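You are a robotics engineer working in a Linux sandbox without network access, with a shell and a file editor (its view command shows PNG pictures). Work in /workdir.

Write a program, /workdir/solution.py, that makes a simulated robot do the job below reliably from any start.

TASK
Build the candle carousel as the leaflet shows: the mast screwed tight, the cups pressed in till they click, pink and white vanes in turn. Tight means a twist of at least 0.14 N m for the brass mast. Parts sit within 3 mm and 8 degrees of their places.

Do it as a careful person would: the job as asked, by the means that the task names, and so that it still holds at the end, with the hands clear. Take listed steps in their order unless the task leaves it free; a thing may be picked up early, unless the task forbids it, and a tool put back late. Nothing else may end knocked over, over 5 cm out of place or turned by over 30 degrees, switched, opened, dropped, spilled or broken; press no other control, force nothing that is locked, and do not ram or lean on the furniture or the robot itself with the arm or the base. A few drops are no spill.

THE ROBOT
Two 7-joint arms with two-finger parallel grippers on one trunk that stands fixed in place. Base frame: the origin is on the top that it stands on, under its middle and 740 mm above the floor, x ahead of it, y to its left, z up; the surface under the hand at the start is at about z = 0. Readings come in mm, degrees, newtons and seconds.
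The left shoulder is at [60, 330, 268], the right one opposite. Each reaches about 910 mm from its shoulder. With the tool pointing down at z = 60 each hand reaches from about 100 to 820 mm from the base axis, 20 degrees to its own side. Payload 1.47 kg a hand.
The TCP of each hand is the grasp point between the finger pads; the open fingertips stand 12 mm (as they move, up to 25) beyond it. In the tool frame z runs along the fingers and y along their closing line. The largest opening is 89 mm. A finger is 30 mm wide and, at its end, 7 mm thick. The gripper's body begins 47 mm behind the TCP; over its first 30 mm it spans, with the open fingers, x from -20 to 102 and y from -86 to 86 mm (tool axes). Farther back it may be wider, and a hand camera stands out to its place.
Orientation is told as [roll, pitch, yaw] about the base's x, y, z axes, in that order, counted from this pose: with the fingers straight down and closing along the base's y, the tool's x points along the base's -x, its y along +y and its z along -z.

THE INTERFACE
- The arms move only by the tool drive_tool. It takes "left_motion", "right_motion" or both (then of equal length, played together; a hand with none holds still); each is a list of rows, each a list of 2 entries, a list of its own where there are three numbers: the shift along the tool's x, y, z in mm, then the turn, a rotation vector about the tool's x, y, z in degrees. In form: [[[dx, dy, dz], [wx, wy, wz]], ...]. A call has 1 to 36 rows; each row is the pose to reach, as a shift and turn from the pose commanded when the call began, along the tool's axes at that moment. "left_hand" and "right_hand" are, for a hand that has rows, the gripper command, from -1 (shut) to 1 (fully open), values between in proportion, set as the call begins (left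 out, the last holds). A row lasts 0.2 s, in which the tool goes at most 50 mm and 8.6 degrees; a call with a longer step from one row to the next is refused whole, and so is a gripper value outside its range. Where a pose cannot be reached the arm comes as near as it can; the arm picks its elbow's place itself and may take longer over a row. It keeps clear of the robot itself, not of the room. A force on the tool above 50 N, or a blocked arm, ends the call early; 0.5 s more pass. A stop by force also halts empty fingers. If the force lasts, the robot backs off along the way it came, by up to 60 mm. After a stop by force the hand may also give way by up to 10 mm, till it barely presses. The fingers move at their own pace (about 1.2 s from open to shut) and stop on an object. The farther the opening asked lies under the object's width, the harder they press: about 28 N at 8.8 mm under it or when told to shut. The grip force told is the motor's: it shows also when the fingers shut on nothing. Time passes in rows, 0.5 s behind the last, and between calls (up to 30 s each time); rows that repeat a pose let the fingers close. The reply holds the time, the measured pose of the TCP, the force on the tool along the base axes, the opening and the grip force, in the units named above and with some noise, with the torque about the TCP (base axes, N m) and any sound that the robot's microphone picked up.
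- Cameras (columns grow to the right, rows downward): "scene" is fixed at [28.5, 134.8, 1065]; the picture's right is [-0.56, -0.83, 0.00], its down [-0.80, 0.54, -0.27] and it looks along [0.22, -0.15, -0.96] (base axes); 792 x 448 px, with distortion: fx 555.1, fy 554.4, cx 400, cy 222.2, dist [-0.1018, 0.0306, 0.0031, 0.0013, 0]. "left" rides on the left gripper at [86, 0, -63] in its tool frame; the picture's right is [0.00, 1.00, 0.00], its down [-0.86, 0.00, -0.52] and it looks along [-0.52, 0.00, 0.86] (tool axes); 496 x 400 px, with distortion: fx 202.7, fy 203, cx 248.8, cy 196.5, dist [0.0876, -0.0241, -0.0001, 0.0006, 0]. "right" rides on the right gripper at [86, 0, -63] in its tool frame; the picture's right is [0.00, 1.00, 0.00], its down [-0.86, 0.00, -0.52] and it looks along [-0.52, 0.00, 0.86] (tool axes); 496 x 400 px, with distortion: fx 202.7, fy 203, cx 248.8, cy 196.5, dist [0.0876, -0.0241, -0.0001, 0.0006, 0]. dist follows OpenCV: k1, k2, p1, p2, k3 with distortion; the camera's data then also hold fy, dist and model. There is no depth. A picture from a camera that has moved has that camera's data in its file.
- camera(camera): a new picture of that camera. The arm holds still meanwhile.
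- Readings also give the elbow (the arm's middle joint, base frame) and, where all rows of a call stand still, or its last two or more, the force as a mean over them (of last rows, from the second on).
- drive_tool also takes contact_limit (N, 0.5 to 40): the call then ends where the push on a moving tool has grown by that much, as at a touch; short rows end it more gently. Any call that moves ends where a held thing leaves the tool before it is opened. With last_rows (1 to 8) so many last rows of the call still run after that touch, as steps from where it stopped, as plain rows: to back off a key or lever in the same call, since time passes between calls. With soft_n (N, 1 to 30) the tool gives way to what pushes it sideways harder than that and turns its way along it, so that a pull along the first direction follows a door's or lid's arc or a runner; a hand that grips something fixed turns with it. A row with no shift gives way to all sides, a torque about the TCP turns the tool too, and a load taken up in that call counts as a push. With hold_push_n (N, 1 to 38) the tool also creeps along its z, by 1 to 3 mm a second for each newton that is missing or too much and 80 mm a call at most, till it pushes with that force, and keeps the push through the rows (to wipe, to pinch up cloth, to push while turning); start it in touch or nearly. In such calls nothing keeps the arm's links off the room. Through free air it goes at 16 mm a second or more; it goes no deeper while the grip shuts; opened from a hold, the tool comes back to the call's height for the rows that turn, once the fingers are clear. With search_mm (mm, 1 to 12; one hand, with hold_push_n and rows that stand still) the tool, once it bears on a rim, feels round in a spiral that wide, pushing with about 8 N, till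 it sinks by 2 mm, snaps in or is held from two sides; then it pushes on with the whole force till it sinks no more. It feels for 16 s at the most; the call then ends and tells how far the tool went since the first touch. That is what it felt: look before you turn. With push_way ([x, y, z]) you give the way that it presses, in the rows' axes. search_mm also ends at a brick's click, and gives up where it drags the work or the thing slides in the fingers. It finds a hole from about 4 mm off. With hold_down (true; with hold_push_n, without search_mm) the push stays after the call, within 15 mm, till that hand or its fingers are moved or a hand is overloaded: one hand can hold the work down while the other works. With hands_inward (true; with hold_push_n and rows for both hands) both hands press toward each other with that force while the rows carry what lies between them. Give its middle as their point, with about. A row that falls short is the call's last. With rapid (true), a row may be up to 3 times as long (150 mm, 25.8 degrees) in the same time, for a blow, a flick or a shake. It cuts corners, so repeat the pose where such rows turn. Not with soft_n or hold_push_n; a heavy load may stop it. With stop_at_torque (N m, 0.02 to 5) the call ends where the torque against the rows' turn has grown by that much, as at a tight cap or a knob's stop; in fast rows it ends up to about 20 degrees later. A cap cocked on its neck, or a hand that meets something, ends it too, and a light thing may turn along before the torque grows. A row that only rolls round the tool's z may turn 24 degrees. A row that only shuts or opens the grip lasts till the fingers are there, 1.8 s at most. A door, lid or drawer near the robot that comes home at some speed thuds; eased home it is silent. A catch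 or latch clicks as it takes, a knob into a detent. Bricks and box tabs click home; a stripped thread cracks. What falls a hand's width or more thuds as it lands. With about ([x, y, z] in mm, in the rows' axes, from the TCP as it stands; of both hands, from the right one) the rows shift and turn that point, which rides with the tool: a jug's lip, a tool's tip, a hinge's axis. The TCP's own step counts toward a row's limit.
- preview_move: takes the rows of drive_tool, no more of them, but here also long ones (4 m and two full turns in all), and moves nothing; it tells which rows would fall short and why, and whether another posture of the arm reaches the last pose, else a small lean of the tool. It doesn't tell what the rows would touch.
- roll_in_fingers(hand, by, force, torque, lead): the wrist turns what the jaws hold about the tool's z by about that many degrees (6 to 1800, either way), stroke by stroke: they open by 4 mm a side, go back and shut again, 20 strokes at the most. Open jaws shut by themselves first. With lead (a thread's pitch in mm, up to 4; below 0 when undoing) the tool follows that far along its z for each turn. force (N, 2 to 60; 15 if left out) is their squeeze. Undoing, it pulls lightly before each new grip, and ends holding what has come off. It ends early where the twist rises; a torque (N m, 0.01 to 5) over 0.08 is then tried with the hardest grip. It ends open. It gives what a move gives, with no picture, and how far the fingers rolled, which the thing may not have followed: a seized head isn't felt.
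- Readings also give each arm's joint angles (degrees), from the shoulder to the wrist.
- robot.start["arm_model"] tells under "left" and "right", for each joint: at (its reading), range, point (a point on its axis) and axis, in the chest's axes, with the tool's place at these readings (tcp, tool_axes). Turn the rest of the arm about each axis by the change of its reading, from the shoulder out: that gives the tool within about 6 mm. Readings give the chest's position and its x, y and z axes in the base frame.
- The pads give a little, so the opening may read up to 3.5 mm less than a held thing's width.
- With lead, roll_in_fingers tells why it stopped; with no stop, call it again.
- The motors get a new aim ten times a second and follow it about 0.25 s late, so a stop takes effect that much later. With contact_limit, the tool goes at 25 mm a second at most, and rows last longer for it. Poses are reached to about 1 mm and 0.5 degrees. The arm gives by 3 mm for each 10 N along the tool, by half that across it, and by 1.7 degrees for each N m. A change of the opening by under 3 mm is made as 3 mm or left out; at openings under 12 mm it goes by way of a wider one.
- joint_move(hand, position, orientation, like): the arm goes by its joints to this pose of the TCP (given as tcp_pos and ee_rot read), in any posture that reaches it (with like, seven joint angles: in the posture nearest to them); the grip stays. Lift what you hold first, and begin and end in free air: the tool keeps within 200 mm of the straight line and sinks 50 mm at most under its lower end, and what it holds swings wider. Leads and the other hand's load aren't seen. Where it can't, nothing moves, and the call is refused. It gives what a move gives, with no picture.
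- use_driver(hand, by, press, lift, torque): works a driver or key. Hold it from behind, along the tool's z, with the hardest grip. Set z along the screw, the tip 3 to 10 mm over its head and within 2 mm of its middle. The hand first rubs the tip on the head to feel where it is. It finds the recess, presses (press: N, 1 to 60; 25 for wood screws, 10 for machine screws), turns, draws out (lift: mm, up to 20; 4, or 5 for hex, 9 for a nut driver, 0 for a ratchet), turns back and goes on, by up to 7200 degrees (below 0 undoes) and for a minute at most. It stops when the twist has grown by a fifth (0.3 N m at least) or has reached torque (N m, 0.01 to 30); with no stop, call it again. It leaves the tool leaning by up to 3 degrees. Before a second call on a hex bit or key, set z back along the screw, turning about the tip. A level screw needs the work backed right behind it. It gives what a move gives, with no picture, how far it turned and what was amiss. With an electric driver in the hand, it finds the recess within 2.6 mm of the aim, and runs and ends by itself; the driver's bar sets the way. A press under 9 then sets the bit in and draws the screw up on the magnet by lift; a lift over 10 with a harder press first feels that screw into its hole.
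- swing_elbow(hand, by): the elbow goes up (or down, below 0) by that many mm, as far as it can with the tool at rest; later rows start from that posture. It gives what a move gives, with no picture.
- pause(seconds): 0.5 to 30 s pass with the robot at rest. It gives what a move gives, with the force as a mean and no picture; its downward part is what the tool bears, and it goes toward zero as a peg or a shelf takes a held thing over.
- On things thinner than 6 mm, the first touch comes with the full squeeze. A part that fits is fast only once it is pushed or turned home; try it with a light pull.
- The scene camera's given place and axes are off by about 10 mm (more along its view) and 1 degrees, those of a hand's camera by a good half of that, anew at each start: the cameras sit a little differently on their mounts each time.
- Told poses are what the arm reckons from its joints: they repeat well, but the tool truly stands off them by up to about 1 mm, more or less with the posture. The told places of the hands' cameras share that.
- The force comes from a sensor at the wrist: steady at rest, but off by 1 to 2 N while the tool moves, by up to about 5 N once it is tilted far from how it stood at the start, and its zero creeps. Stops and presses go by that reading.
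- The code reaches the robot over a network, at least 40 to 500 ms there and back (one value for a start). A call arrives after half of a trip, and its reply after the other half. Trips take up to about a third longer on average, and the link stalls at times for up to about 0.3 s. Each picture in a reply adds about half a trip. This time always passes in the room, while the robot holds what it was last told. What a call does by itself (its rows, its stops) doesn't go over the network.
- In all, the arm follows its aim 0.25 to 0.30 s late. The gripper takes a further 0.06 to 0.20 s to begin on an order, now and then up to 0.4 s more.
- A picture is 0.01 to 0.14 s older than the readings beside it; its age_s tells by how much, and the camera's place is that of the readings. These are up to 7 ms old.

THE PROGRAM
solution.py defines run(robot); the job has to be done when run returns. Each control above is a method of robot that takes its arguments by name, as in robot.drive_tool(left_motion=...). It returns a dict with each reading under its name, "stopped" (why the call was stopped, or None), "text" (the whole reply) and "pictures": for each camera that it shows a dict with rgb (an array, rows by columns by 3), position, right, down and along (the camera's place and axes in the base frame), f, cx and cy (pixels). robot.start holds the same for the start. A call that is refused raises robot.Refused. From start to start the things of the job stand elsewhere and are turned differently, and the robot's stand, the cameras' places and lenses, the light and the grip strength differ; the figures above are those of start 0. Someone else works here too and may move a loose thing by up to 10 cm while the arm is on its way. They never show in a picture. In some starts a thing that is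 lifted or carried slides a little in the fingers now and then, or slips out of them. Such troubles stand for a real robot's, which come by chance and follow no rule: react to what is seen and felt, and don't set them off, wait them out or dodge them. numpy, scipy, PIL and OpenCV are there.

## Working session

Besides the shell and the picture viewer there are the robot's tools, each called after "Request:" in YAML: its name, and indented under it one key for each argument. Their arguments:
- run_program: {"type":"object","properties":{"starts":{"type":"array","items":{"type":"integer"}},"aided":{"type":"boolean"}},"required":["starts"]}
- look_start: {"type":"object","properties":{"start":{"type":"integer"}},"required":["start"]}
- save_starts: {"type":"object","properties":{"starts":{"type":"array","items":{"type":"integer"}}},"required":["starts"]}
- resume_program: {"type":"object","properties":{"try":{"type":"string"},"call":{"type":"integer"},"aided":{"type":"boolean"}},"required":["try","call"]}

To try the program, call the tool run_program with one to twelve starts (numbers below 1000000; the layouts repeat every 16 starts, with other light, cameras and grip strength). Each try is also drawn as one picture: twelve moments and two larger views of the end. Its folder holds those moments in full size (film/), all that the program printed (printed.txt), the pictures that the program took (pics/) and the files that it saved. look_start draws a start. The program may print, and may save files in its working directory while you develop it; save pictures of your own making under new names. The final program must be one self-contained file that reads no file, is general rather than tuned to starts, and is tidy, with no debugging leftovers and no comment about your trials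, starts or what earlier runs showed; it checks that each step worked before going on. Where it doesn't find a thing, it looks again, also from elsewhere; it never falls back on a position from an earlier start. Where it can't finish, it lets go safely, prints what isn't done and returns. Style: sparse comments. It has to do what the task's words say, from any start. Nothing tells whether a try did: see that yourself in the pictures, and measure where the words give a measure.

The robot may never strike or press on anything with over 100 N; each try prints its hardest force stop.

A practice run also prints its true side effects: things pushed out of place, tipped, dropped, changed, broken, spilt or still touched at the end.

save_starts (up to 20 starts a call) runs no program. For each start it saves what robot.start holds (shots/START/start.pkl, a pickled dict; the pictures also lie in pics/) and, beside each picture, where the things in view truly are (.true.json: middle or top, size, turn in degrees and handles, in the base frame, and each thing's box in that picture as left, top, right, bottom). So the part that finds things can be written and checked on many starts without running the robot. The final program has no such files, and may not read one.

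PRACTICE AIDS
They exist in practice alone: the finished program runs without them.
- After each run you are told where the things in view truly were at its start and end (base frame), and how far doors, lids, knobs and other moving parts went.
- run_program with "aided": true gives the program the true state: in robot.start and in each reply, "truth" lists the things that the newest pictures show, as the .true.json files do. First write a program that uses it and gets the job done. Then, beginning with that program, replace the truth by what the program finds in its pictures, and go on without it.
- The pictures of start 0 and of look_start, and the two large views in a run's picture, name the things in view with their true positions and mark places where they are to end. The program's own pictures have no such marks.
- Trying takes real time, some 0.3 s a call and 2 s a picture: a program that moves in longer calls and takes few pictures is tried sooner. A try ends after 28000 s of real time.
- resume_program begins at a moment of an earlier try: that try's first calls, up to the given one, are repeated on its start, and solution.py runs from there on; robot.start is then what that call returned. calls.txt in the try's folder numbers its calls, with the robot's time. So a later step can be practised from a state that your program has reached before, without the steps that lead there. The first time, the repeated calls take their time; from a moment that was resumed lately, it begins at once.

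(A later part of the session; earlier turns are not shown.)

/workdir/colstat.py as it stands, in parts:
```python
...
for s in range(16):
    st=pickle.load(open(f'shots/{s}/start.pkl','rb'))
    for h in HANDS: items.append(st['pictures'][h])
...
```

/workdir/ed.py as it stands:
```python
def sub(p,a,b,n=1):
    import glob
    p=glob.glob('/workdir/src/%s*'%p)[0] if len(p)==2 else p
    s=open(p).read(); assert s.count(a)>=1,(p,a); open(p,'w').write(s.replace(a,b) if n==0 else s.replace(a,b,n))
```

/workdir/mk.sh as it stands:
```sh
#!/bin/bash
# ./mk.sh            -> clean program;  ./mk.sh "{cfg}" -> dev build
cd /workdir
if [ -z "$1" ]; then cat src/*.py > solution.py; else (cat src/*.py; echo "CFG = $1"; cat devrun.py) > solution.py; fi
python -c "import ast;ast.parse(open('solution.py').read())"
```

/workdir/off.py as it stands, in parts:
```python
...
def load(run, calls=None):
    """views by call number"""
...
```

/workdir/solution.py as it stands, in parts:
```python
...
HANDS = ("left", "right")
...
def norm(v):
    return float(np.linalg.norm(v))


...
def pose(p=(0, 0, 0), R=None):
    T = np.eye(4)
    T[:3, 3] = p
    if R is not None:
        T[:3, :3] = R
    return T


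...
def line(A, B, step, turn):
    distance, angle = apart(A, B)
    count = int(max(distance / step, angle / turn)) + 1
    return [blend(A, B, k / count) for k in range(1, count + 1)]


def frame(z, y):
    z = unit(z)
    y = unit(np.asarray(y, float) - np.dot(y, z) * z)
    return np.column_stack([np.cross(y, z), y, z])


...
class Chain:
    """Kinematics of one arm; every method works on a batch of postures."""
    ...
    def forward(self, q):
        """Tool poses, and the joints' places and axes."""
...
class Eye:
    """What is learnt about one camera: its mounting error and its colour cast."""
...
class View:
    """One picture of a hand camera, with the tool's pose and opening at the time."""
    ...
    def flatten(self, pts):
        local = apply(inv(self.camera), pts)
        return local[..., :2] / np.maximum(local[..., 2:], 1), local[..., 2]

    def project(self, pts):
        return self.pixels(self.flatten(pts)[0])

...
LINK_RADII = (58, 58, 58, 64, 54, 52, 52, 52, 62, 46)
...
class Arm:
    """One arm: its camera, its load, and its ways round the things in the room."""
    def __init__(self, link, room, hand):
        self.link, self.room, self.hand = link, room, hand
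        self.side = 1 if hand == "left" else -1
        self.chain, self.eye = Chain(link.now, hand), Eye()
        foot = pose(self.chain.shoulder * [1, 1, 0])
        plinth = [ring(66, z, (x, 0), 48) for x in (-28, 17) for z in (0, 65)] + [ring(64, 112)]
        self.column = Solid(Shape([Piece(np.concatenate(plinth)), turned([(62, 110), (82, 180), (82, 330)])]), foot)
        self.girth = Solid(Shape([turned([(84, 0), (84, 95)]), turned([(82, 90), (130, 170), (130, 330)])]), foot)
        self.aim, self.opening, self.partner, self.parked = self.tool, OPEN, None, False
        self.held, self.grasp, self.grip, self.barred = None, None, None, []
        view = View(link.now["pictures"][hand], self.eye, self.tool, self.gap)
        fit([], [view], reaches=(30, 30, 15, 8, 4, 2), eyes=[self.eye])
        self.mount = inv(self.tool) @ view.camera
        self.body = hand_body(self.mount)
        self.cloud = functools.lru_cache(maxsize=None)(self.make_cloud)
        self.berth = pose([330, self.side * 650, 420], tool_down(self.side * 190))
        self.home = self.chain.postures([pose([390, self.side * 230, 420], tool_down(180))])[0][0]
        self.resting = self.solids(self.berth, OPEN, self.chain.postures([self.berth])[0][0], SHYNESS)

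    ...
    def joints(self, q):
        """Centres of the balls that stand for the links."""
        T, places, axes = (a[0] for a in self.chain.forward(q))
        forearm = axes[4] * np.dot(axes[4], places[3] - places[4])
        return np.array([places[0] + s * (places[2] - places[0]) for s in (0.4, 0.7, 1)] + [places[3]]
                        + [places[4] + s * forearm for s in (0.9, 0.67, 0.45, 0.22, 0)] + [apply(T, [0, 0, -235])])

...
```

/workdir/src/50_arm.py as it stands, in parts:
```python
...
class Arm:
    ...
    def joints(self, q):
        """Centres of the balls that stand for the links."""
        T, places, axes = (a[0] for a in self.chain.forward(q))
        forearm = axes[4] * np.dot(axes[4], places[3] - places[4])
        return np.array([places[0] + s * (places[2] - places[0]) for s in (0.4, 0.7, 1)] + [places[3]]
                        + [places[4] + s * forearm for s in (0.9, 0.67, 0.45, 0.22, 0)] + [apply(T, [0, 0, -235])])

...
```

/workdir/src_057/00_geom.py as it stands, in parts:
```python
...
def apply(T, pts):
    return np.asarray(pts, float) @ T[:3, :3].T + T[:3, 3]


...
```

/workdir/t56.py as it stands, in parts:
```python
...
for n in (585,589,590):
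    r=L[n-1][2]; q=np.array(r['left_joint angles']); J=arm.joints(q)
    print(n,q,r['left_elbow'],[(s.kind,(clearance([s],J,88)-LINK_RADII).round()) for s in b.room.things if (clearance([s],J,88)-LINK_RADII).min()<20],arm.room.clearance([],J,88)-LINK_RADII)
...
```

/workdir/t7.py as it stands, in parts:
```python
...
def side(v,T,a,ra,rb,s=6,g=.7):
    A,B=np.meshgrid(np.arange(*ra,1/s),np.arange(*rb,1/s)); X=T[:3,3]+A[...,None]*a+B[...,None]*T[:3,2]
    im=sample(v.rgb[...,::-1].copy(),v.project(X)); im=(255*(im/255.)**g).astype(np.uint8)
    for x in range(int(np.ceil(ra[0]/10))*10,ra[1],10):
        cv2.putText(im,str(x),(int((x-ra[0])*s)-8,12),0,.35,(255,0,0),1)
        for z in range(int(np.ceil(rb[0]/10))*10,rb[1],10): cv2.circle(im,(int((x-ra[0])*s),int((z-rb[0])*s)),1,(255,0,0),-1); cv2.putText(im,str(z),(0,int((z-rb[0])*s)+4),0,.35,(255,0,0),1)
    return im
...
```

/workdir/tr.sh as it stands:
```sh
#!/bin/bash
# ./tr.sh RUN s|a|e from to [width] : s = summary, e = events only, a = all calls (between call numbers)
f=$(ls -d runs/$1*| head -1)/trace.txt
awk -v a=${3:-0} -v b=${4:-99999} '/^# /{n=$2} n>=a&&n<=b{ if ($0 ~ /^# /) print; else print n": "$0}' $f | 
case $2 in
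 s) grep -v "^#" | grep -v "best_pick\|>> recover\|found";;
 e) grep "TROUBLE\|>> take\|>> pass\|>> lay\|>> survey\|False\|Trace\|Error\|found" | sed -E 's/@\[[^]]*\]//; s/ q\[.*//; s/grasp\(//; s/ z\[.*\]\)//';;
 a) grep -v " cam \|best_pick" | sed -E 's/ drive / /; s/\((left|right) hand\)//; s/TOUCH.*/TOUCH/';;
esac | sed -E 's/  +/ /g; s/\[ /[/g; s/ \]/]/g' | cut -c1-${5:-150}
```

```bash
cd /workdir && ./tr.sh 058_start101 a 575 600 200; grep -l "leant\|leaned" runs/*/trace.txt; grep -h "leant\|leaned" runs/*/trace.txt | cut -c1-200 | head -20; ls runs/058_start101/film
```

```text
575: track base@[355.7 46.5 17.5] t0 y40 q0.90 True TRUE [0.3 0.5 -0.5] t0 y-95
575: track hub@[355.7 46.3 191.7] t0 y-50 q0.85 True TRUE [0.3 -0.3 0.3] t1 y9
575: ==== step at call 575 mount a pink vane cpu 126
# 576 L 2 left_ha=1.0 t1235 [329.9 650. 420.4] [0 0 -170] F [0. -0.6 0.1] g 88.8
# 577 R 3 t1237 [375.2 52.6 340.2] [0 0 -180] F [-0.9 0.7 0.7] g 28.1
# 578 R joint 0 t1239 [511.9 -191.9 368.6] [0 0 177] F [-0.4 0.9 1.1] g 28.1
# 579 R joint 0 t1242 [488.8 -455.8 395.2] [0 0 174] F [-1.2 0.7 0.6] g 28.1
# 580 R joint 0 t1243 [330.2 -649.5 419.9] [0 0 170] F [-0.7 0.6 1.] g 28.1
# 581 L joint 0 t1246 [497.5 434.8 396.7] [0 0 -174] F [-0.2 -0.5 0.1] g 88.8
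# 582 L joint 0 t1248 [501.9 147.7 369.1] [0 0 -177] F [-0.2 -0.5 0.] g 88.8
# 583 L joint 0 t1251 [321.8 -100.8 339.8] [0 0 -180] F [-0.4 -0.5 0.2] g 88.8
# 584 L 7 t1254 [320.4 -101.5 112.3] [0 0 180] F [-0.3 -0.5 0.4] g 88.8
# 586 L 10 t1257 [318.1 -109.6 112.7] [0 0 120] F [-0.4 -0.5 0.] g 88.8
587: track white vane@[312.7 -103. 14.5] t109 y165 q0.85 True TRUE [0.3 -0. -0.5] t109 y166
587: >> take white vane@[312.7 -103. 14.5] t109 y165 q0.85 choice(11.9 left grasp(w12 z[0. -1. 0.] y[1. 0. 0.]) tilt19 q[52 23 2 123 35 28 -81]) 
# 588 L 2 left_ha=-0.48 t1261 [318.1 -109.6 112.8] [0 0 120] F [-0.3 -0.5 0.] g 22.8
# 589 L 8 t1264 [350.8 -92.6 95.5] [3 19 76] F [-0.5 -0.8 0.3] g 22.8
590: track white vane@[312.7 -102.8 14.7] t109 y165 q0.83 True TRUE [0.3 -0.2 -0.7] t109 y166
# 591 L 4 contact=5 t1266 [346.9 -100.7 71.6] [3 19 76] F [-0.5 -0.5 0.] g 22.8
# 592 L 2 contact=5 t1268 [347.4 -101.7 70.5] [3 19 76] F [-0.3 -0.7 0.] g 22.8
# 593 L 2 contact=5 t1269 [347.3 -101.6 67.3] [4 18 76] F [-0.5 -0.9 0.4] g 22.8
# 594 L 7 contact=4 t1271 [350.4 -117.1 51.7] [2 20 76] F [-0.4 -0.5 0.1] g 22.8 the left forearm leant on something, up to 45 N
594: !! TROUBLE in take the left arm fell short
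594: >> recover
# 595 L 8 contact=8 t1274 [346.6 -102. 67.5] [3 19 76] F [-0.3 -0.8 0.] g 22.8 the left forearm leant on something, up to 45 N
595: ==== step at call 595 mount a pink vane cpu 132
595: >> survey
595: @@ TIGHT travel start -1.0 end 12.2 base from ready
# 596 L 3 t1275 [346.6 -102.5 140.1] [3 19 76] F [-0.6 -0.6 0.2] g 22.8
# 597 L 3 t1277 [346.5 -101.5 97.5] [3 19 76] F [-0.2 -0.4 0.3] g 22.8
# 598 L 2 left_ha=1.0 t1279 [346.5 -101.4 97.4] [3 19 76] F [-0.3 -0.6 0.4] g 88.4
598: @@ READY rose [-0.1 0.6 29.9] from survey
# 599 L 6 t1282 [346.3 -101.8 271.] [3 19 76] F [-0.4 -0.4 0.] g 88.4
# 600 L 14 t1285 [403.6 185.6 272.8] [2 6 162] F [-0.5 -0.4 0.2] g 88.4
runs/013_start0/trace.txt
runs/033_start1/trace.txt
runs/039_start5/trace.txt
runs/052_start21/trace.txt
runs/058_start101/trace.txt
# 25 joint_move {'hand': 'right', 'position': [200.0, 113.17434145635823, 189.04166706137497], 'orientation': [179.99999999992482, 67.35869029250864, 89.99999999993496], 'like': [62.9, -3.8, -2.3, 148
# 27 drive_tool {'right_motion': (10, [[188.6, 56.9, -183.5], [0.0, 0.0, 0.0]])} t 277.7 ([199.2, -141.7, 306.8], [127.5, 49.8, 43.7], 'F', [0.1, 0.8, -0.2], 'M', [0.07, -0.02, 0.16], 'gap', 88.8, 0.0
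# 196 R drive 2 right_h=1.0 t540 [199.5 223.7 376.8] [   0    0 -123] F [ 5.7 -3.3 -1.7] g 87.6 the left upper arm leant on something, up to 9 N
# 197 R drive 8  t542 [217.7 239.6 355.4] [  -3    1 -128] F [ 3.7 -2.3  1.4] g 88.8 the left upper arm leant on something, up to 51 N stopped in row 3 (left hand): the arm was blocked (upper arm
# 590 L drive 8 contact=4 t1084 [ 353.  -116.    54.4] [ 2 20 76] F [ 1.8  0.1 -0.4] g 22.8 the left forearm leant on something, up to 58 N stopped in row 8 (left hand): the arm was blocked (forearm o
# 591 L drive 8 contact=12 t1086 [ 354.9 -105.8   81.6] [ 2 20 76] F [ 2.   0.1 -1. ] g 22.8 the left forearm leant on something, up to 24 N
# 780 R drive 13  t1390 [ 616.4 -350.7   74.7] [ -46    2 -162] F [ 0.   1.2 -0.4] g 13.6 the right wrist leant on something, up to 8 N
# 575 L drive 8 contact=4 t1144 [ 350.3 -114.8   49.3] [ 3 20 77] F [ 0.1 -0.5  0. ] g 23.1 the left forearm leant on something, up to 47 N
# 576 L drive 7 contact=8 t1146 [346.9 -99.1  64.2] [ 5 19 77] F [ 0.2 -0.7 -0.1] g 23.1 the left forearm leant on something, up to 47 N
# 594 L drive 7 contact=4 t1271 [ 350.4 -117.1   51.7] [ 2 20 76] F [-0.4 -0.5  0.1] g 22.8 the left forearm leant on something, up to 45 N
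# 595 L drive 8 contact=8 t1274 [ 346.6 -102.    67.5] [ 3 19 76] F [-0.3 -0.8  0. ] g 22.8 the left forearm leant on something, up to 45 N
00_0s.png
01_39s.png
02_114s.png
03_165s.png
04_367s.png
05_510s.png
06_783s.png
07_1072s.png
08_1320s.png
09_1544s.png
10_1902s.png
11_2202s.png
```

```bash
cd /workdir && ./tr.sh 058_start104 a 538 554 170; echo; ./tr.sh 058_start104 a 808 826 170; echo;  ./tr.sh 058_start112 a 768 789 170
```

```text
# 538 L 6 t1027 [312.9 116.3 102.7] [0 0 90] F [-0.1 0.1 0.1] g 88.8
# 540 L 11 t1030 [277.8 107.5 91.8] [0 -22 30] F [0.1 -0.1 0.3] g 88.8
541: track pink vane@[316.9 126.1 12.] t91 y14 q0.83 True TRUE [0.1 0.9 0.] t90 y13
541: >> take pink vane@[316.9 126.1 12.] t91 y14 q0.83 choice(9.0 left grasp(w2 z[-0.3 -0.8 -0.5] y[0. 0.5 -0.9]) tilt31 q[44 20 0 125 -7 65 -111]) 
# 542 L 2 left_ha=-0.68 t1036 [277.9 107.5 91.7] [0 -22 30] F [0.2 -0.1 0.2] g 13.7
# 543 L 7 t1038 [347. 79.3 88.4] [30 7 23] F [-0.1 0.4 -0.3] g 13.7
544: track pink vane@[316.7 125.9 12.] t90 y14 q0.83 True TRUE [0.3 1.1 0.] t90 y13
# 545 L 4 contact=5 t1040 [339.1 90.1 66.3] [30 7 23] F [-0.2 0.2 -0.2] g 13.7
# 546 L 2 contact=5 t1042 [339.3 91.2 64.] [30 7 23] F [-0.1 -0.1 -0.7] g 13.7
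# 547 L 2 contact=5 t1043 [338.6 92.1 63.] [30 7 23] F [-0.1 0.1 -0.4] g 13.7
# 548 L 8 contact=4 t1045 [329.1 105. 37.1] [30 7 23] F [0. -0.1 0.2] g 13.7
# 549 L 3 left_ha=-1.0 t1047 [329.1 105. 37.] [30 7 23] F [-0.1 -0.2 0.1] g 1.9
# 550 L 6 t1049 [328.9 105.2 61.5] [30 7 23] F [-0.5 0. -0.3] g 1.9
# 551 L 5 t1050 [329.3 104.4 106.7] [30 7 23] F [0.1 0. -0.2] g 1.9
552: grip [0.4 0.2 -0.6] [-0. 0.1 0.] chg 0.6/0.0 q0.83 TRUE [0. 0.3 -0.2] t91 y14
552: >> pass_over left grasp(w12 z[-0. -0. -1.] y[0. 1. 0.])
# 553 L 14 t1053 [343.3 99.7 243.9] [6 -4 14] F [0. 0. 0.1] g 0.0 stopped in row 5 : the held thing left the tool; 
553: !! TROUBLE in pass_over the pink vane left the fingers
553: >> recover
553: ==== step at call 553 mount a pink vane cpu 126
553: >> survey
# 554 L 2 left_ha=1.0 t1055 [343.8 99.8 244.] [6 -4 14] F [0. -0.3 0.] g 88.8

# 808 R 10 t1512 [220. 49.4 107.6] [0 0 120] F [-0.3 1.5 0.7] g 88.8
809: track white vane@[212.8 50.6 17.7] t72 y-62 q0.84 True TRUE [-0.8 0.4 -0.7] t72 y-62
809: >> take white vane@[212.8 50.6 17.7] t72 y-62 q0.84 choice(15.9 right grasp(w12 z[0. 1. -0.3] y[-1. -0. 0.]) tilt17 q[79 19 -1 127 -16 47 -118]) 
# 810 R 2 right_h=-0.48 t1519 [220. 49.6 107.5] [0 0 120] F [-0.3 1.4 0.7] g 23.2
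# 811 R 21 t1524 [196.5 70.3 98.7] [5 -7 -106] F [-0.1 1.8 1.] g 23.2
# 812 R 21 t1529 [173.6 89.6 90.] [-17 -1 29] F [-0.4 2.1 0.7] g 23.2
813: track white vane@[212.8 50.8 17.8] t71 y-62 q0.87 True TRUE [-0.8 0.2 -0.8] t72 y-62
# 814 R 4 contact=5 t1531 [176.1 83.2 65.1] [-17 -1 29] F [0. 1.3 1.] g 23.2
# 815 R 2 contact=5 t1532 [176.7 82.8 63.2] [-17 -2 29] F [-0.2 1.8 0.3] g 23.2
# 816 R 2 contact=5 t1533 [177.7 82.2 62.1] [-17 -1 29] F [-0.3 1.7 0.8] g 23.2
# 817 R 8 contact=4 t1536 [181.9 75.4 32.5] [-17 -1 29] F [-0.5 1.7 0.7] g 23.2
# 818 R 3 right_h=-1.0 t1538 [181.9 75.4 32.6] [-17 -1 29] F [-0.5 1.8 1.1] g 12.8
# 819 R 6 t1539 [182. 74.8 57.9] [-17 -1 29] F [-0.3 1.3 0.7] g 12.8
# 820 R 4 t1541 [182. 74.4 102.4] [-17 -2 29] F [-0.5 1.3 0.5] g 12.8
821: grip [0. 0. -0.4] [-0. 0.1 0.] chg 0.2/0.0 q0.63 TRUE [-0.8 -0.3 -0.2] t72 y-62
821: >> pass_over right grasp(w12 z[-0. -0. -1.] y[0. 1. 0.])
# 822 R 9 t1545 [181.9 74.1 340.5] [-17 -2 29] F [-0.1 1.7 0.4] g 12.8
# 823 R joint 0 t1546 [214. 60.7 353.] [-3 -10 -18] F [-0.3 1.7 0.7] g 12.8
# 824 R joint 0 t1548 [246.8 43.2 368.9] [10 -2 -65] F [0. 2. 0.9] g 12.8
# 825 R joint 0 t1550 [270.6 26.2 384.2] [7 11 -99] F [0.4 1.7 2.2] g 0.0 heard: thud stopped : the held thing left the tool; the comm
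825: !! TROUBLE in pass_over the white vane left the fingers
825: >> recover
825: ==== step at call 825 mount a pink vane cpu 207
825: >> survey
# 826 R 2 t1551 [270.2 26.1 398.6] [7 11 -99] F [0.1 1.8 0.9] g 0.0

# 769 R 10 t1518 [373.9 67.9 300.8] [0 0 -90] F [1. 0.2 -0.6] g 30.1
770: track base@[322.6 75.8 17.5] t0 y112 q0.90 True TRUE [-0.6 0.2 -0.5] t0 y-112
770: track hub@[323.2 75.2 191.7] t1 y-77 q0.68 True TRUE [-0.2 -0.2 0.3] t2 y163
770: ==== step at call 770 mount a pink vane cpu 172
# 771 R 2 right_h=1.0 t1525 [373.8 67.9 300.7] [0 0 -90] F [1.1 0.1 -0.5] g 89.0
# 772 R 10 t1528 [490.9 -192.5 104.1] [0 0 -150] F [1.3 0.2 -0.6] g 89.0
# 774 R 10 t1531 [480.4 -190.7 104.2] [0 0 -90] F [1.3 0.2 -0.1] g 89.0
775: track white vane@[485. -201.5 8.9] t72 y-138 q0.87 True TRUE [-0. 0.5 -0.9] t73 y-138
775: >> take white vane@[485. -201.5 8.9] t72 y-138 q0.87 choice(13.7 right grasp(w12 z[0. 1. -0.3] y[-1. -0. 0.]) tilt2 q[21 20 0 128 -1 34 -110]) 
# 776 R 2 right_h=-0.48 t1539 [480.3 -190.5 105.2] [0 0 -90] F [1.2 0.1 -0.5] g 23.7
# 777 R 7 t1541 [498.7 -166.9 88.] [-2 0 -48] F [1.3 0.2 -0.9] g 23.7
778: track white vane@[485.1 -201.4 9.1] t72 y-138 q0.86 True TRUE [-0.1 0.4 -1.1] t73 y-138
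# 779 R 4 contact=5 t1543 [498.6 -168.4 63.] [-2 0 -48] F [1.4 0.2 -0.6] g 23.7
# 780 R 2 contact=5 t1544 [498.6 -168.3 61.] [-2 0 -48] F [1. 0.1 -0.3] g 23.7
# 781 R 2 contact=5 t1545 [497.3 -168.2 59.] [-2 0 -48] F [1. 0.3 -0.5] g 23.7
# 782 R 8 contact=4 t1548 [497. -169. 28.2] [-2 0 -48] F [0.9 0.5 -0.4] g 23.7
# 783 R 3 right_h=-1.0 t1550 [497. -169. 28.3] [-2 0 -48] F [1. 0.5 -0.2] g 12.8
# 784 R 7 t1552 [496.6 -168.5 53.1] [-2 0 -48] F [0.7 -0.2 -0.6] g 12.8
# 785 R 5 t1553 [497.4 -169.4 99.] [-2 0 -48] F [1. 0.3 -0.5] g 12.8
786: grip [-0. -0.3 0.3] [-0. -0.3 0.] chg 0.3/0.0 q0.68 TRUE [-0.5 0.7 -0.6] t74 y-138
786: >> pass_over right grasp(w12 z[-0. -0. -1.] y[0. 1. 0.])
# 787 R 10 t1558 [497.1 -169.1 340.5] [-2 0 -48] F [1.1 0.1 -0.8] g 12.8
# 788 R joint 0 t1560 [477.2 -145.1 364.7] [6 4 -85] F [0.8 0.4 0.7] g 0.0 heard: thud stopped : the held thing left the tool; the comm
788: !! TROUBLE in pass_over the white vane left the fingers
788: >> recover
788: ==== step at call 788 mount a pink vane cpu 184
788: >> survey
# 789 R 2 t1561 [476.9 -144.7 399.6] [6 4 -85] F [0.3 0.2 -0.3] g 0.0
```

```bash
cd /workdir && cat > t91.py <<'EOF'
import pickle,sys
exec(open('solution.py').read().split('# ---------------------------------------------------------------- DEV')[0])
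np.set_printoptions(suppress=True,precision=1,linewidth=200)
for run,k,h in (('058_start101',594,'left'),('052_start21',575,'left'),('039_start5',590,'left'),('039_start5',780,'right')):
    L=pickle.load(open(f'runs/{run}/log.pkl','rb')); r=L['log'][k-1-L.get('first',0)][2]
    ch=Chain(L['start'],h); q=np.array(r[h+'_joint angles'])
    a=Arm.__new__(Arm); a.chain=ch
    T,pl,ax=(x[0] for x in ch.forward(q))
    print(run,k,q,T[:3,3],r[h+'_tcp_pos'])
    print(' wrist',pl[4],pl[5],pl[6],'ax5',ax[4].round(2).tolist(),'ax6',ax[5].round(2).tolist())
    J=a.joints(q); print(' balls',J[-4:].tolist().__repr__()[:0],J[-4:], 'to hub top', np.linalg.norm(J-[356,46,225.5],axis=1)-LINK_RADII)
    F=frame(ax[4],ax[5]); print(' hub top in forearm frame',(np.array([356,46,225.5])-pl[5])@F)
print(L['start']['arm_model']['left'])
EOF
python t91.py; ls shots | head -40
```

```text
058_start101 594 [ 33.1  23.7  20.9 123.8  20.1  24.7 -70.7] [ 350.4 -117.2   51.8] [350.4, -117.1, 51.7]
 wrist [314.7   2.4 277.8] [314.7   2.4 277.8] [367.2 -69.7 192.7] ax5 [-0.25, 0.51, 0.82] ax6 [0.54, 0.78, -0.32]
 balls  [[276.8  81.6 404.4]
 [296.2  41.1 339.7]
 [314.7   2.4 277.8]
 [377.  -43.  273.2]] to hub top [335.7 344.  370.6 317.7 292.8 218.3 146.9  77.   17.7  57.1]
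 hub top in forearm frame [ -7.2  73.1 -30.7]
052_start21 575 [ 37.2  23.5  16.3 123.2  25.9  26.4 -74.7] [ 350.9 -114.7   49.6] [350.3, -114.8, 49.3]
 wrist [316.9   0.8 278.3] [316.9   0.8 278.3] [370.6 -66.7 190.3] ax5 [-0.27, 0.5, 0.82] ax6 [0.46, 0.82, -0.34]
 balls  [[275.1  77.9 405.1]
 [296.4  38.5 340.3]
 [316.9   0.8 278.3]
 [382.  -39.6 270.1]] to hub top [335.7 344.  370.6 317.7 293.5 219.  147.5  77.5  17.8  54. ]
 hub top in forearm frame [ -3.9  73.2 -31.4]
039_start5 590 [ 27.9  24.1  25.7 124.1  15.9  24.1 -67.7] [ 353.5 -116.    54.9] [353.0, -116.0, 54.4]
 wrist [318.6   7.2 279. ] [318.6   7.2 279. ] [369.6 -68.  195.7] ax5 [-0.23, 0.53, 0.82] ax6 [0.58, 0.75, -0.32]
 balls  [[282.9  88.7 404.9]
 [301.1  47.  340.5]
 [318.6   7.2 279. ]
 [378.8 -40.9 276.2]] to hub top [336.  344.5 371.3 318.5 293.1 218.3 146.4  75.5  14.   57.2]
 hub top in forearm frame [-12.   67.9 -31.8]
039_start5 780 [-21.   47.    5.4  80.4  34.3  82.6 -48.6] [ 616.4 -349.9   74.8] [616.4, -350.7, 74.7]
 wrist [ 603.4 -500.1  284.1] [ 603.4 -500.1  284.1] [ 645.5 -454.5  177.7] ax5 [0.77, -0.2, -0.6] ax6 [0.56, 0.66, 0.5]
 balls  [[ 484.4 -469.8  377.2]
 [ 545.3 -485.3  329.6]
 [ 603.4 -500.1  284.1]
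 [ 662.2 -513.8  236.9]] to hub top [418.2 434.  464.2 443.5 489.8 491.  500.8 521.5 540.4 592.2]
 hub top in forearm frame [ 507.6  189.7 -263.1]
{'at': [74.81, -31.7, -56.13, 124.17, -26.63, 76.39, -150.19], 'range': [[-175.0, 175.0], [-116.0, 118.0], [-175.0, 175.0], [-3.0, 181.0], [-175.0, 175.0], [-95.0, 178.0], [-175.0, 175.0]], 'point': [[60.0, 330.0, 0.0], [60.0, 330.0, 0.0], [19.7, 478.6, 249.3], [68.2, 466.0, 264.7], [388.5, 322.5, 251.3], [388.5, 322.5, 251.3], [454.4, 284.6, 154.3]], 'axis': [[0.0, 0.0, -1.0], [0.9651, 0.262, 0.0], [0.1377, -0.5071, -0.8508], [0.3528, 0.8278, -0.4363], [-0.8431, 0.4834, 0.2355], [0.4973, 0.8676, -0.0007], [0.0005, 0.0006, 1.0]], 'slides': [False, False, False, False, False, False, False], 'tcp': [454.3, 284.6, 4.5], 'tool_axes': [[-1.0, 0.0002, 0.0005], [0.0002, 1.0, -0.0006], [-0.0005, -0.0006, -1.0]]}
0
1
10
11
12
13
14
15
2
3
4
5
6
7
8
9
```

```bash
cd /workdir && cat > t92.py <<'EOF'
import pickle,sys,glob
exec(open('solution.py').read().split('# ---------------------------------------------------------------- DEV')[0])
def proj(p,pts):
    v=View.__new__(View); v.eye=Eye(); v.told=pose(p['position'],Rotation.from_matrix(np.column_stack([p['right'],p['down'],p['along']])).as_matrix())
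    v.focal=np.array([p['f'],p.get('fy',p['f'])]); v.middle=np.array([p['cx'],p['cy']]); v.dist=np.array(p.get('dist',np.zeros(5)),float)
    return v.project(pts),v.flatten(pts)[1]
tiles=[]
for s in sys.argv[1:]:
    st=pickle.load(open(f'shots/{s}/start.pkl','rb')); p=st['pictures']['scene']; im=cv2.resize(np.ascontiguousarray(p['rgb'][...,::-1]),None,fx=1,fy=1)
    for h in HANDS:
        a=Arm.__new__(Arm); a.chain=Chain(st,h); q=np.array(st[h+'_joint angles'])
        J=a.joints(q); uv,d=proj(p,J)
        for c,z,r in zip(uv,d,LINK_RADII):
            if z>100: cv2.circle(im,tuple(int(x) for x in c),int(r*p['f']/z),(0,0,255),1,cv2.LINE_AA)
        T,pl,ax=(x[0] for x in a.chain.forward(q))
        for j,col in ((5,(255,0,0)),(3,(0,160,0))):
            uv,_=proj(p,pl[j]+np.outer([0,100],ax[j])); cv2.line(im,*[tuple(int(x) for x in u) for u in uv],col,1,cv2.LINE_AA)
    cv2.putText(im,s,(4,18),0,0.6,(0,255,255),2); tiles.append(cv2.resize(im,(792,448)))
cv2.imwrite('v/a.png',np.vstack([np.hstack(tiles[i:i+2]) for i in range(0,len(tiles),2)]))
EOF
python t92.py 0 1 2 3 11 13
```

```text
(no output)
```

View /workdir/v/a.png

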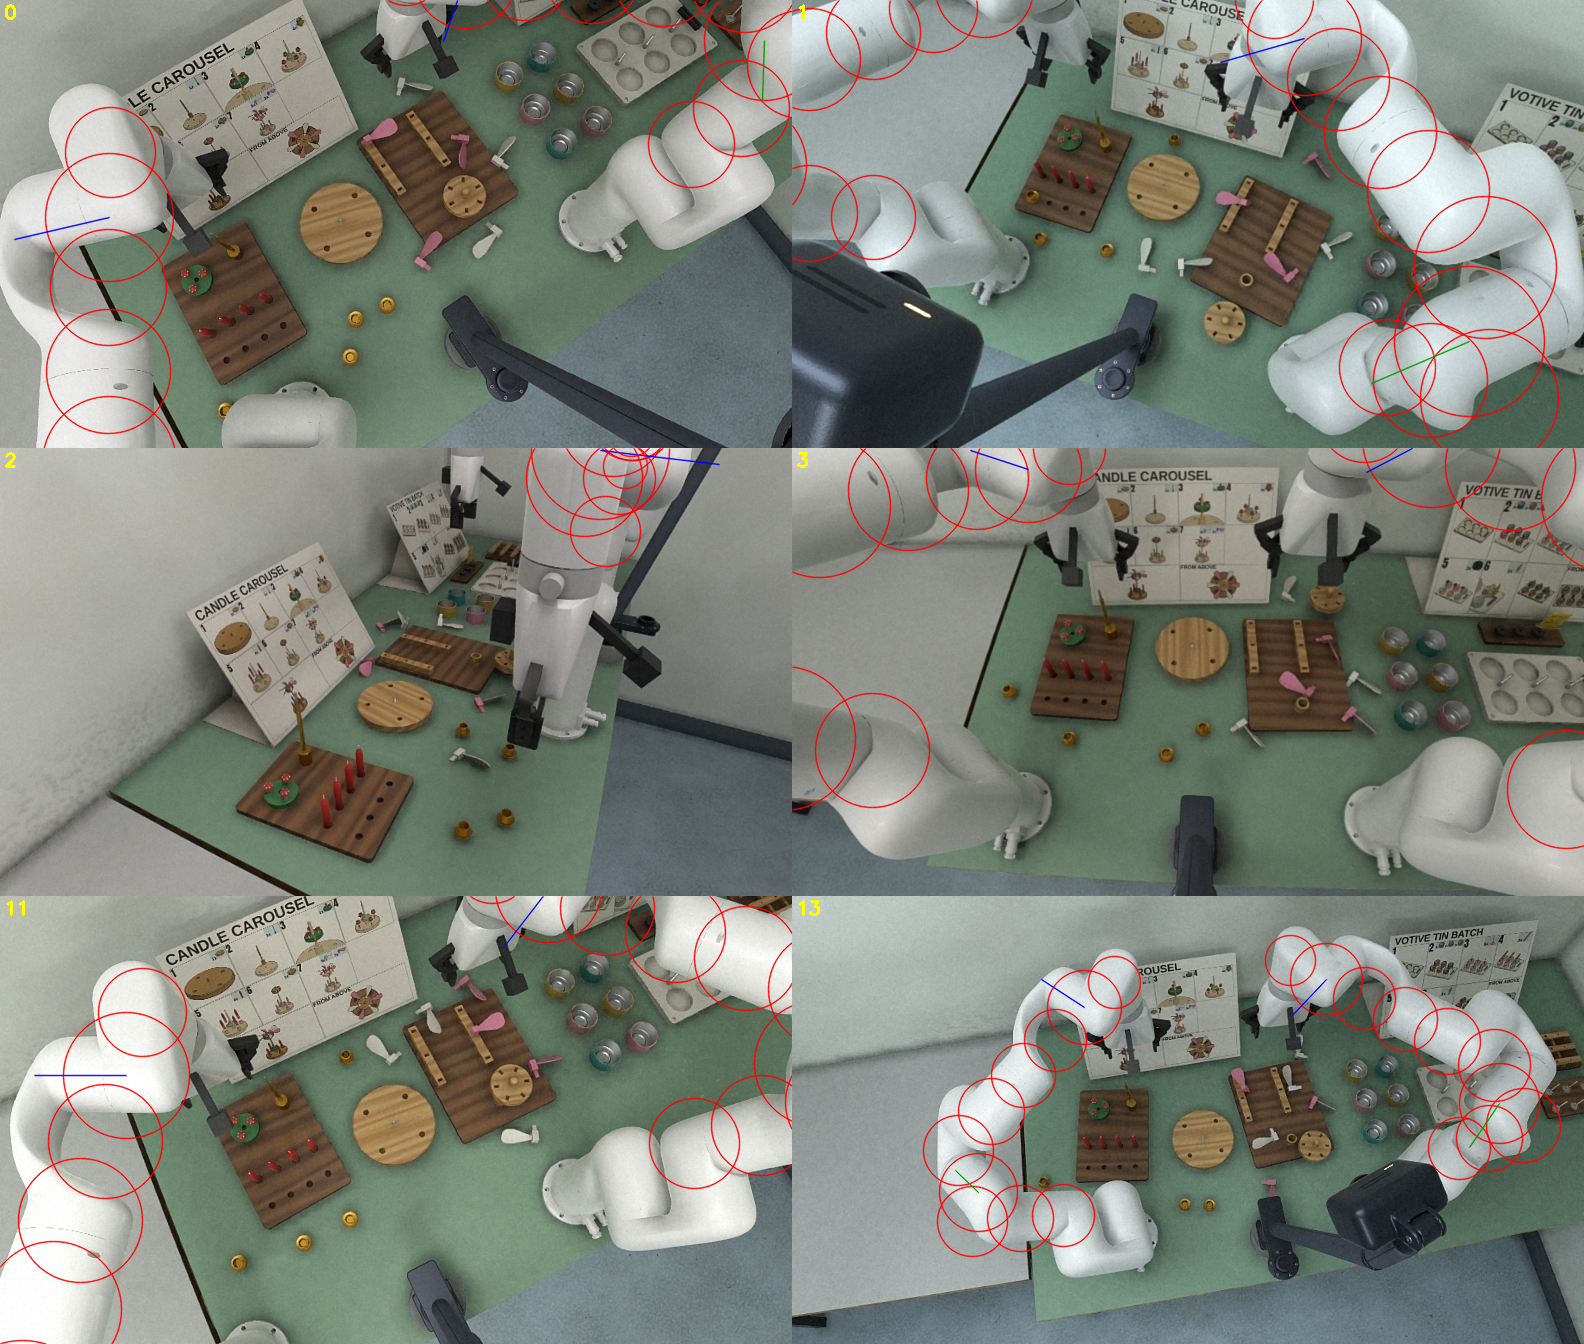

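```bash
cd /workdir && cat > e2.py <<'EOF'
from ed import sub
sub('50',"LINK_RADII = (58, 58, 58, 64, 54, 52, 52, 52, 62, 46)","LINK_RADII = (58, 58, 58, 64, 54, 52, 52, 52, 62, 46, 46, 52, 44, 42, 60, 56)")
sub('50','''        return np.array([places[0] + s * (places[2] - places[0]) for s in (0.4, 0.7, 1)] + [places[3]]
                        + [places[4] + s * forearm for s in (0.9, 0.67, 0.45, 0.22, 0)] + [apply(T, [0, 0, -235])])''',
'''        spine = ([places[0] + s * (places[2] - places[0]) for s in (0.4, 0.7, 1)] + [places[3]]
                 + [places[4] + s * forearm for s in (0.9, 0.67, 0.45, 0.22, 0)] + [apply(T, [0, 0, z]) for z in (-225, -270)])
        wrist_bow = [places[4] + s * forearm + out * axes[5] for s, out in ((0, 64), (0.17, 72), (0.33, 48))]
        return np.array(spine + wrist_bow + [spine[k] - 70 * axes[3] for k in (3, 4)])''')
EOF
python e2.py; ./mk.sh "{}"; cat > t93.py <<'EOF'
import pickle,sys,glob,json
exec(open('t92.py').read().split('tiles=[]')[0])
tiles=[]
for arg in sys.argv[1:]:
    run,ks=arg.split(':'); L=pickle.load(open(f'runs/{run}/log.pkl','rb')); p=json.load(open(f'runs/{run}/pics/000_scene.json'))
    log=[e[2] for e in L['log'] if 'left_joint angles' in e[2]]
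    for k in ks.split(','):
        f=sorted(glob.glob(f'runs/{run}/film/*.png'))[int(k)]; t=float(f.split('_')[-1][:-5]); im=cv2.imread(f); sc=im.shape[1]/792
        st=min(log,key=lambda r:abs(r['time_s']-t-0.3))
        for h in HANDS:
            a=Arm.__new__(Arm); a.chain=Chain(L['start'],h); q=np.array(st[h+'_joint angles'])
            uv,d=proj(p,a.joints(q))
            for c,z,r in zip(uv,d,LINK_RADII):
                if z>100: cv2.circle(im,tuple(int(x*sc) for x in c),int(r*p['f']/z*sc),(0,0,255),1,cv2.LINE_AA)
        cv2.putText(im,'%s %.1f'%(f.split('/')[-1],st['time_s']),(4,18),0,0.6,(0,255,255),2); tiles.append(cv2.resize(im,(792,448)))
cv2.imwrite('v/a.png',np.vstack([np.hstack(tiles[i:i+2]) for i in range(0,len(tiles),2)]))
EOF
python t93.py 058_start109:2,3,5,7 058_start112:3,6
```

```text
(no output)
```

View /workdir/v/a.png

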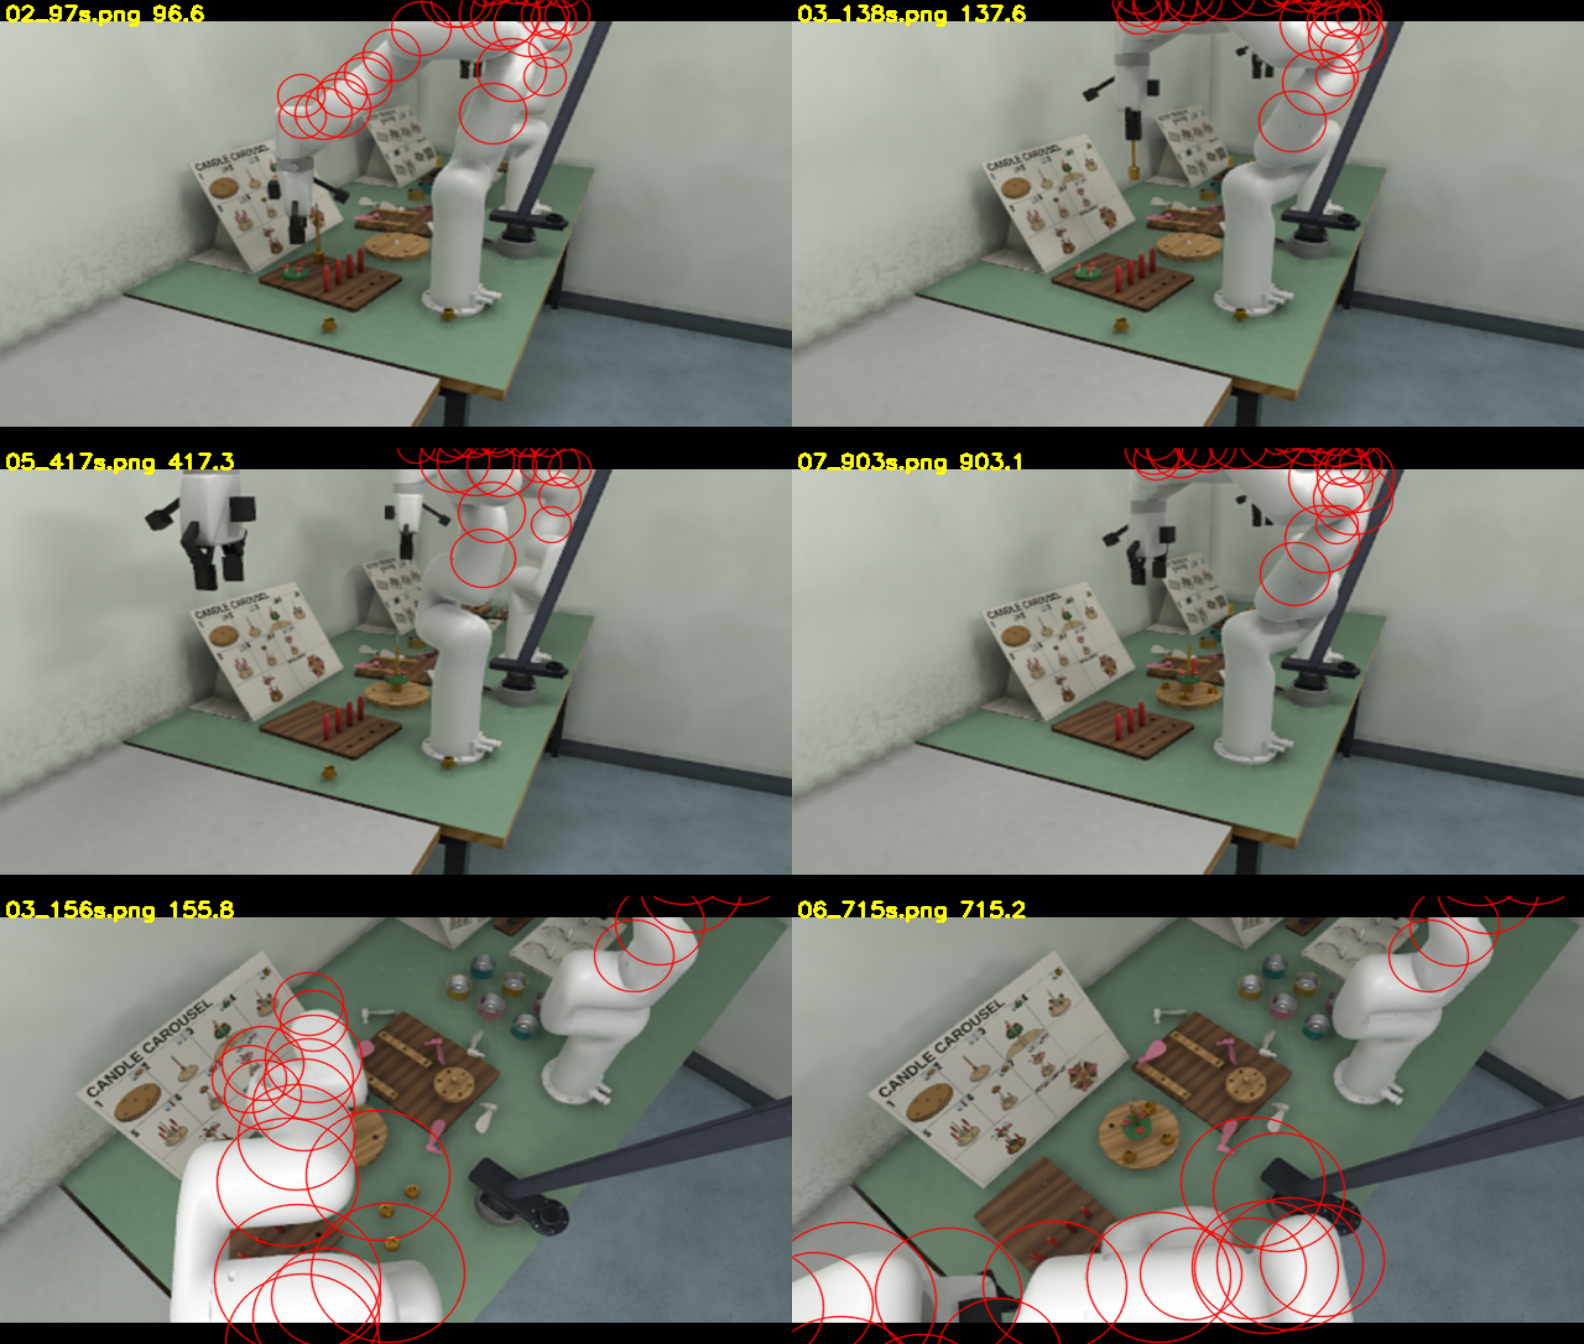

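```bash
cd /workdir && cat > e3.py <<'EOF'
from ed import sub
sub('50',"52, 62, 46, 46, 52, 44, 42, 60, 56)","52, 62, 46, 52, 44, 42, 58, 56)")
sub('50',"[apply(T, [0, 0, z]) for z in (-225, -270)])","[apply(T, [0, 0, -235])])")
sub('50',"[spine[k] - 70 * axes[3] for k in (3, 4)]","[spine[k] + 70 * axes[3] for k in (3, 4)]")
sub('/workdir/t93.py',"sc=im.shape[1]/792","H,W=cv2.imread(f'runs/{run}/pics/000_scene.png').shape[:2]; sc=min(im.shape[1]/W,im.shape[0]/H); off=(np.array(im.shape[1::-1])-sc*np.array([W,H]))/2")
sub('/workdir/t93.py',"tuple(int(x*sc) for x in c)","tuple(int(x) for x in c*sc+off)")
EOF
python e3.py; ./mk.sh "{}"; python t93.py 058_start109:2,4 058_start112:3,4 058_start101:2,4
```

```text
(no output)
```

View /workdir/v/a.png

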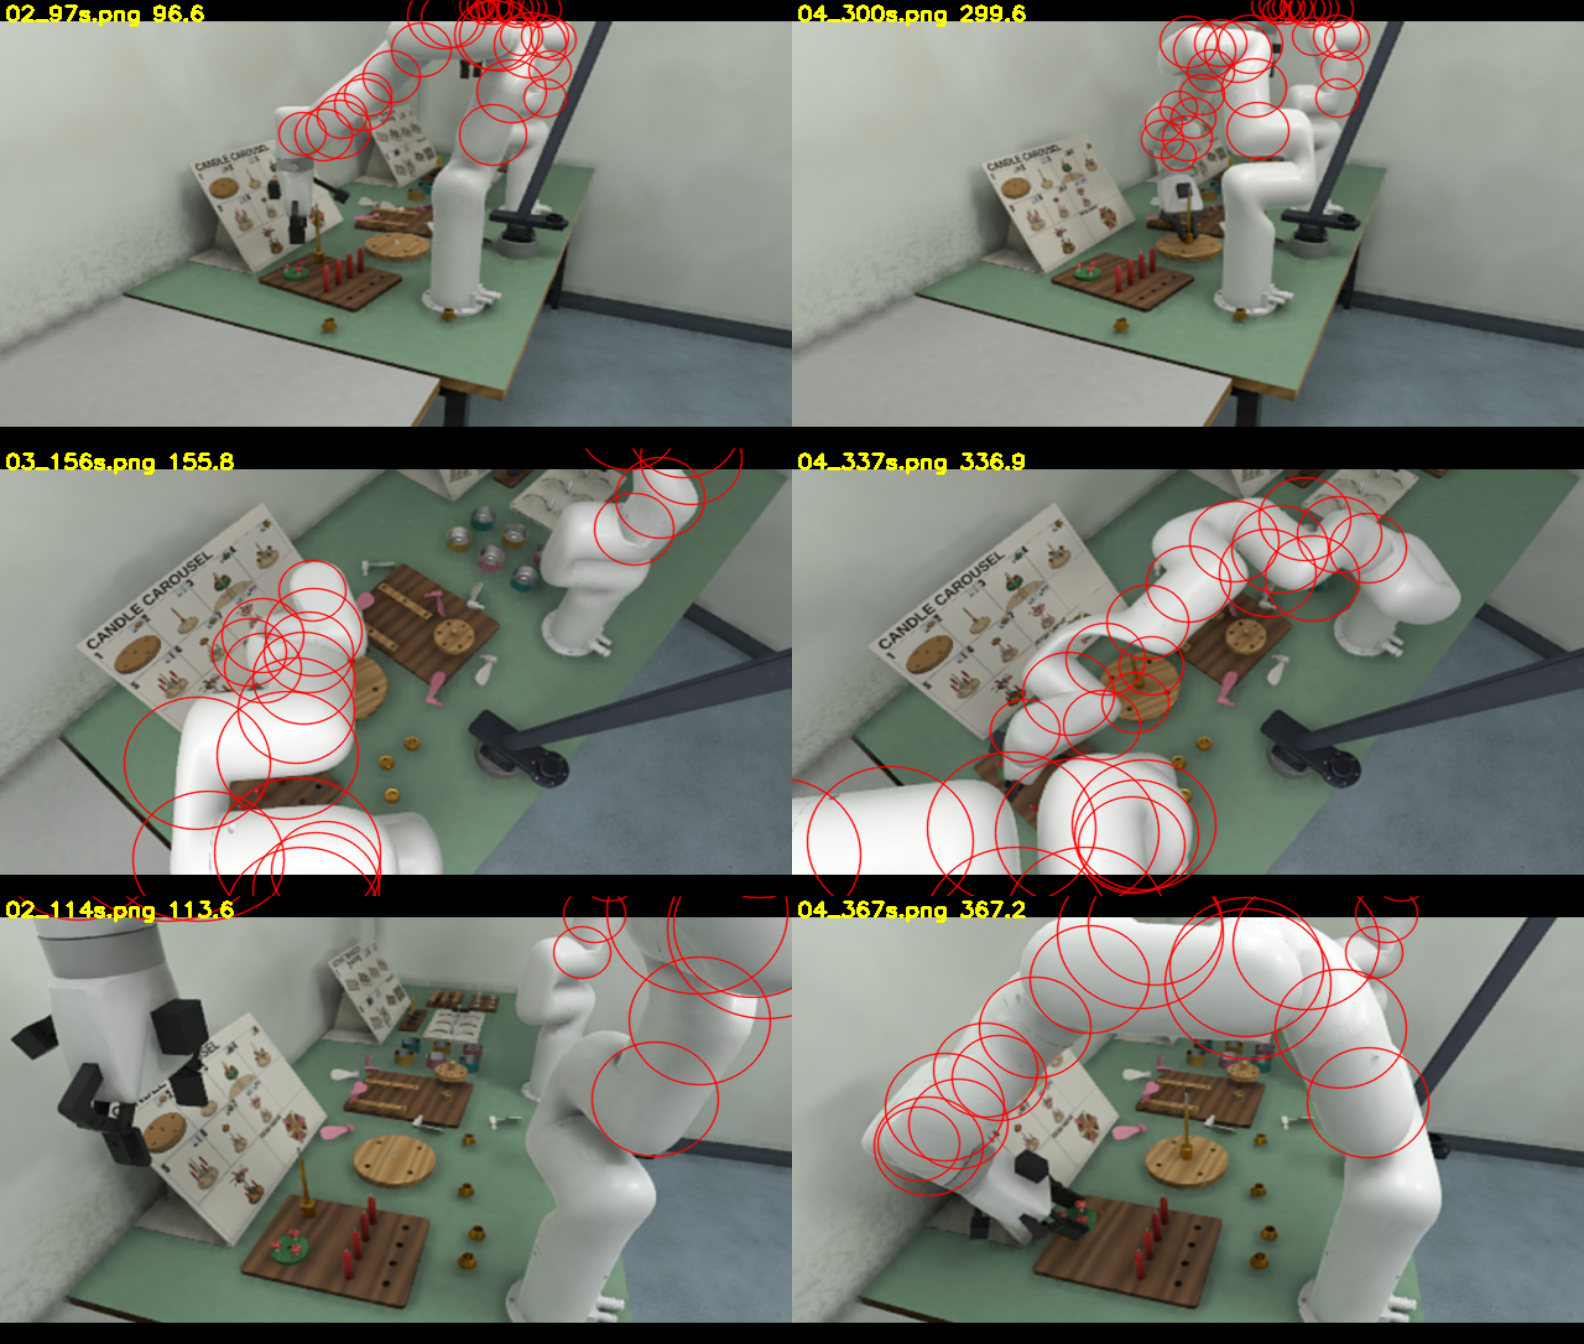

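```bash
cd /workdir && cat > e4.py <<'EOF'
from ed import sub
sub('50',"52, 62, 46, 52, 44, 42, 58, 56)","52, 62, 46, 44, 52, 44, 42, 56, 54)")
sub('50',"[apply(T, [0, 0, -235])])","[apply(T, [0, 0, z]) for z in (-230, -275)])")
sub('50',"""        wrist_bow = [places[4] + s * forearm + out * axes[5] for s, out in ((0, 64), (0.17, 72), (0.33, 48))]
        return np.array(spine + wrist_bow + [spine[k] + 70 * axes[3] for k in (3, 4)])""",
"""        bow = [places[4] + s * forearm + self.side * out * axes[5] for s, out in ((0, 64), (0.17, 72), (0.33, 48))]
        return np.array(spine + bow + [spine[k] + self.side * 62 * axes[3] for k in (3, 4)])""")
sub('50','"""Centres of the balls that stand for the links."""','"""Centres of the balls that stand for the links; the forearm and the elbow bow out to one side."""')
sub('/workdir/t93.py',"a.chain=Chain","a.side=1 if h=='left' else -1; a.chain=Chain")
sub('/workdir/t92.py',"a.chain=Chain","a.side=1 if h=='left' else -1; a.chain=Chain")
sub('/workdir/t91.py',"a.chain=ch","a.side=1 if h=='left' else -1; a.chain=ch")
EOF
python e4.py; ./mk.sh "{}"; python t92.py 1 13; cp v/a.png v/b.png; python t93.py 058_start112:4,8; python -c "
import cv2,numpy as np;cv2.imwrite('v/a.png',np.vstack([cv2.imread('v/a.png'),cv2.imread('v/b.png')]))"; python t91.py | grep -o "to hub top.*"
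```

```text
to hub top [335.7 344.  370.6 317.7 292.8 218.3 146.9  77.   17.7  56.3  73.4 -19.2  45.2 104.1 320.  286.5]
to hub top [335.7 344.  370.6 317.7 293.5 219.  147.5  77.5  17.8  53.2  70.2 -19.   45.7 104.7 320.3 287.5]
to hub top [336.  344.5 371.3 318.5 293.1 218.3 146.4  75.5  14.   56.2  74.5 -17.8  46.9 104.7 321.4 287.5]
to hub top [418.2 434.  464.2 443.5 489.8 491.  500.8 521.5 540.4 588.6 623.5 573.5 562.8 538.3 506.4 541.4]
```

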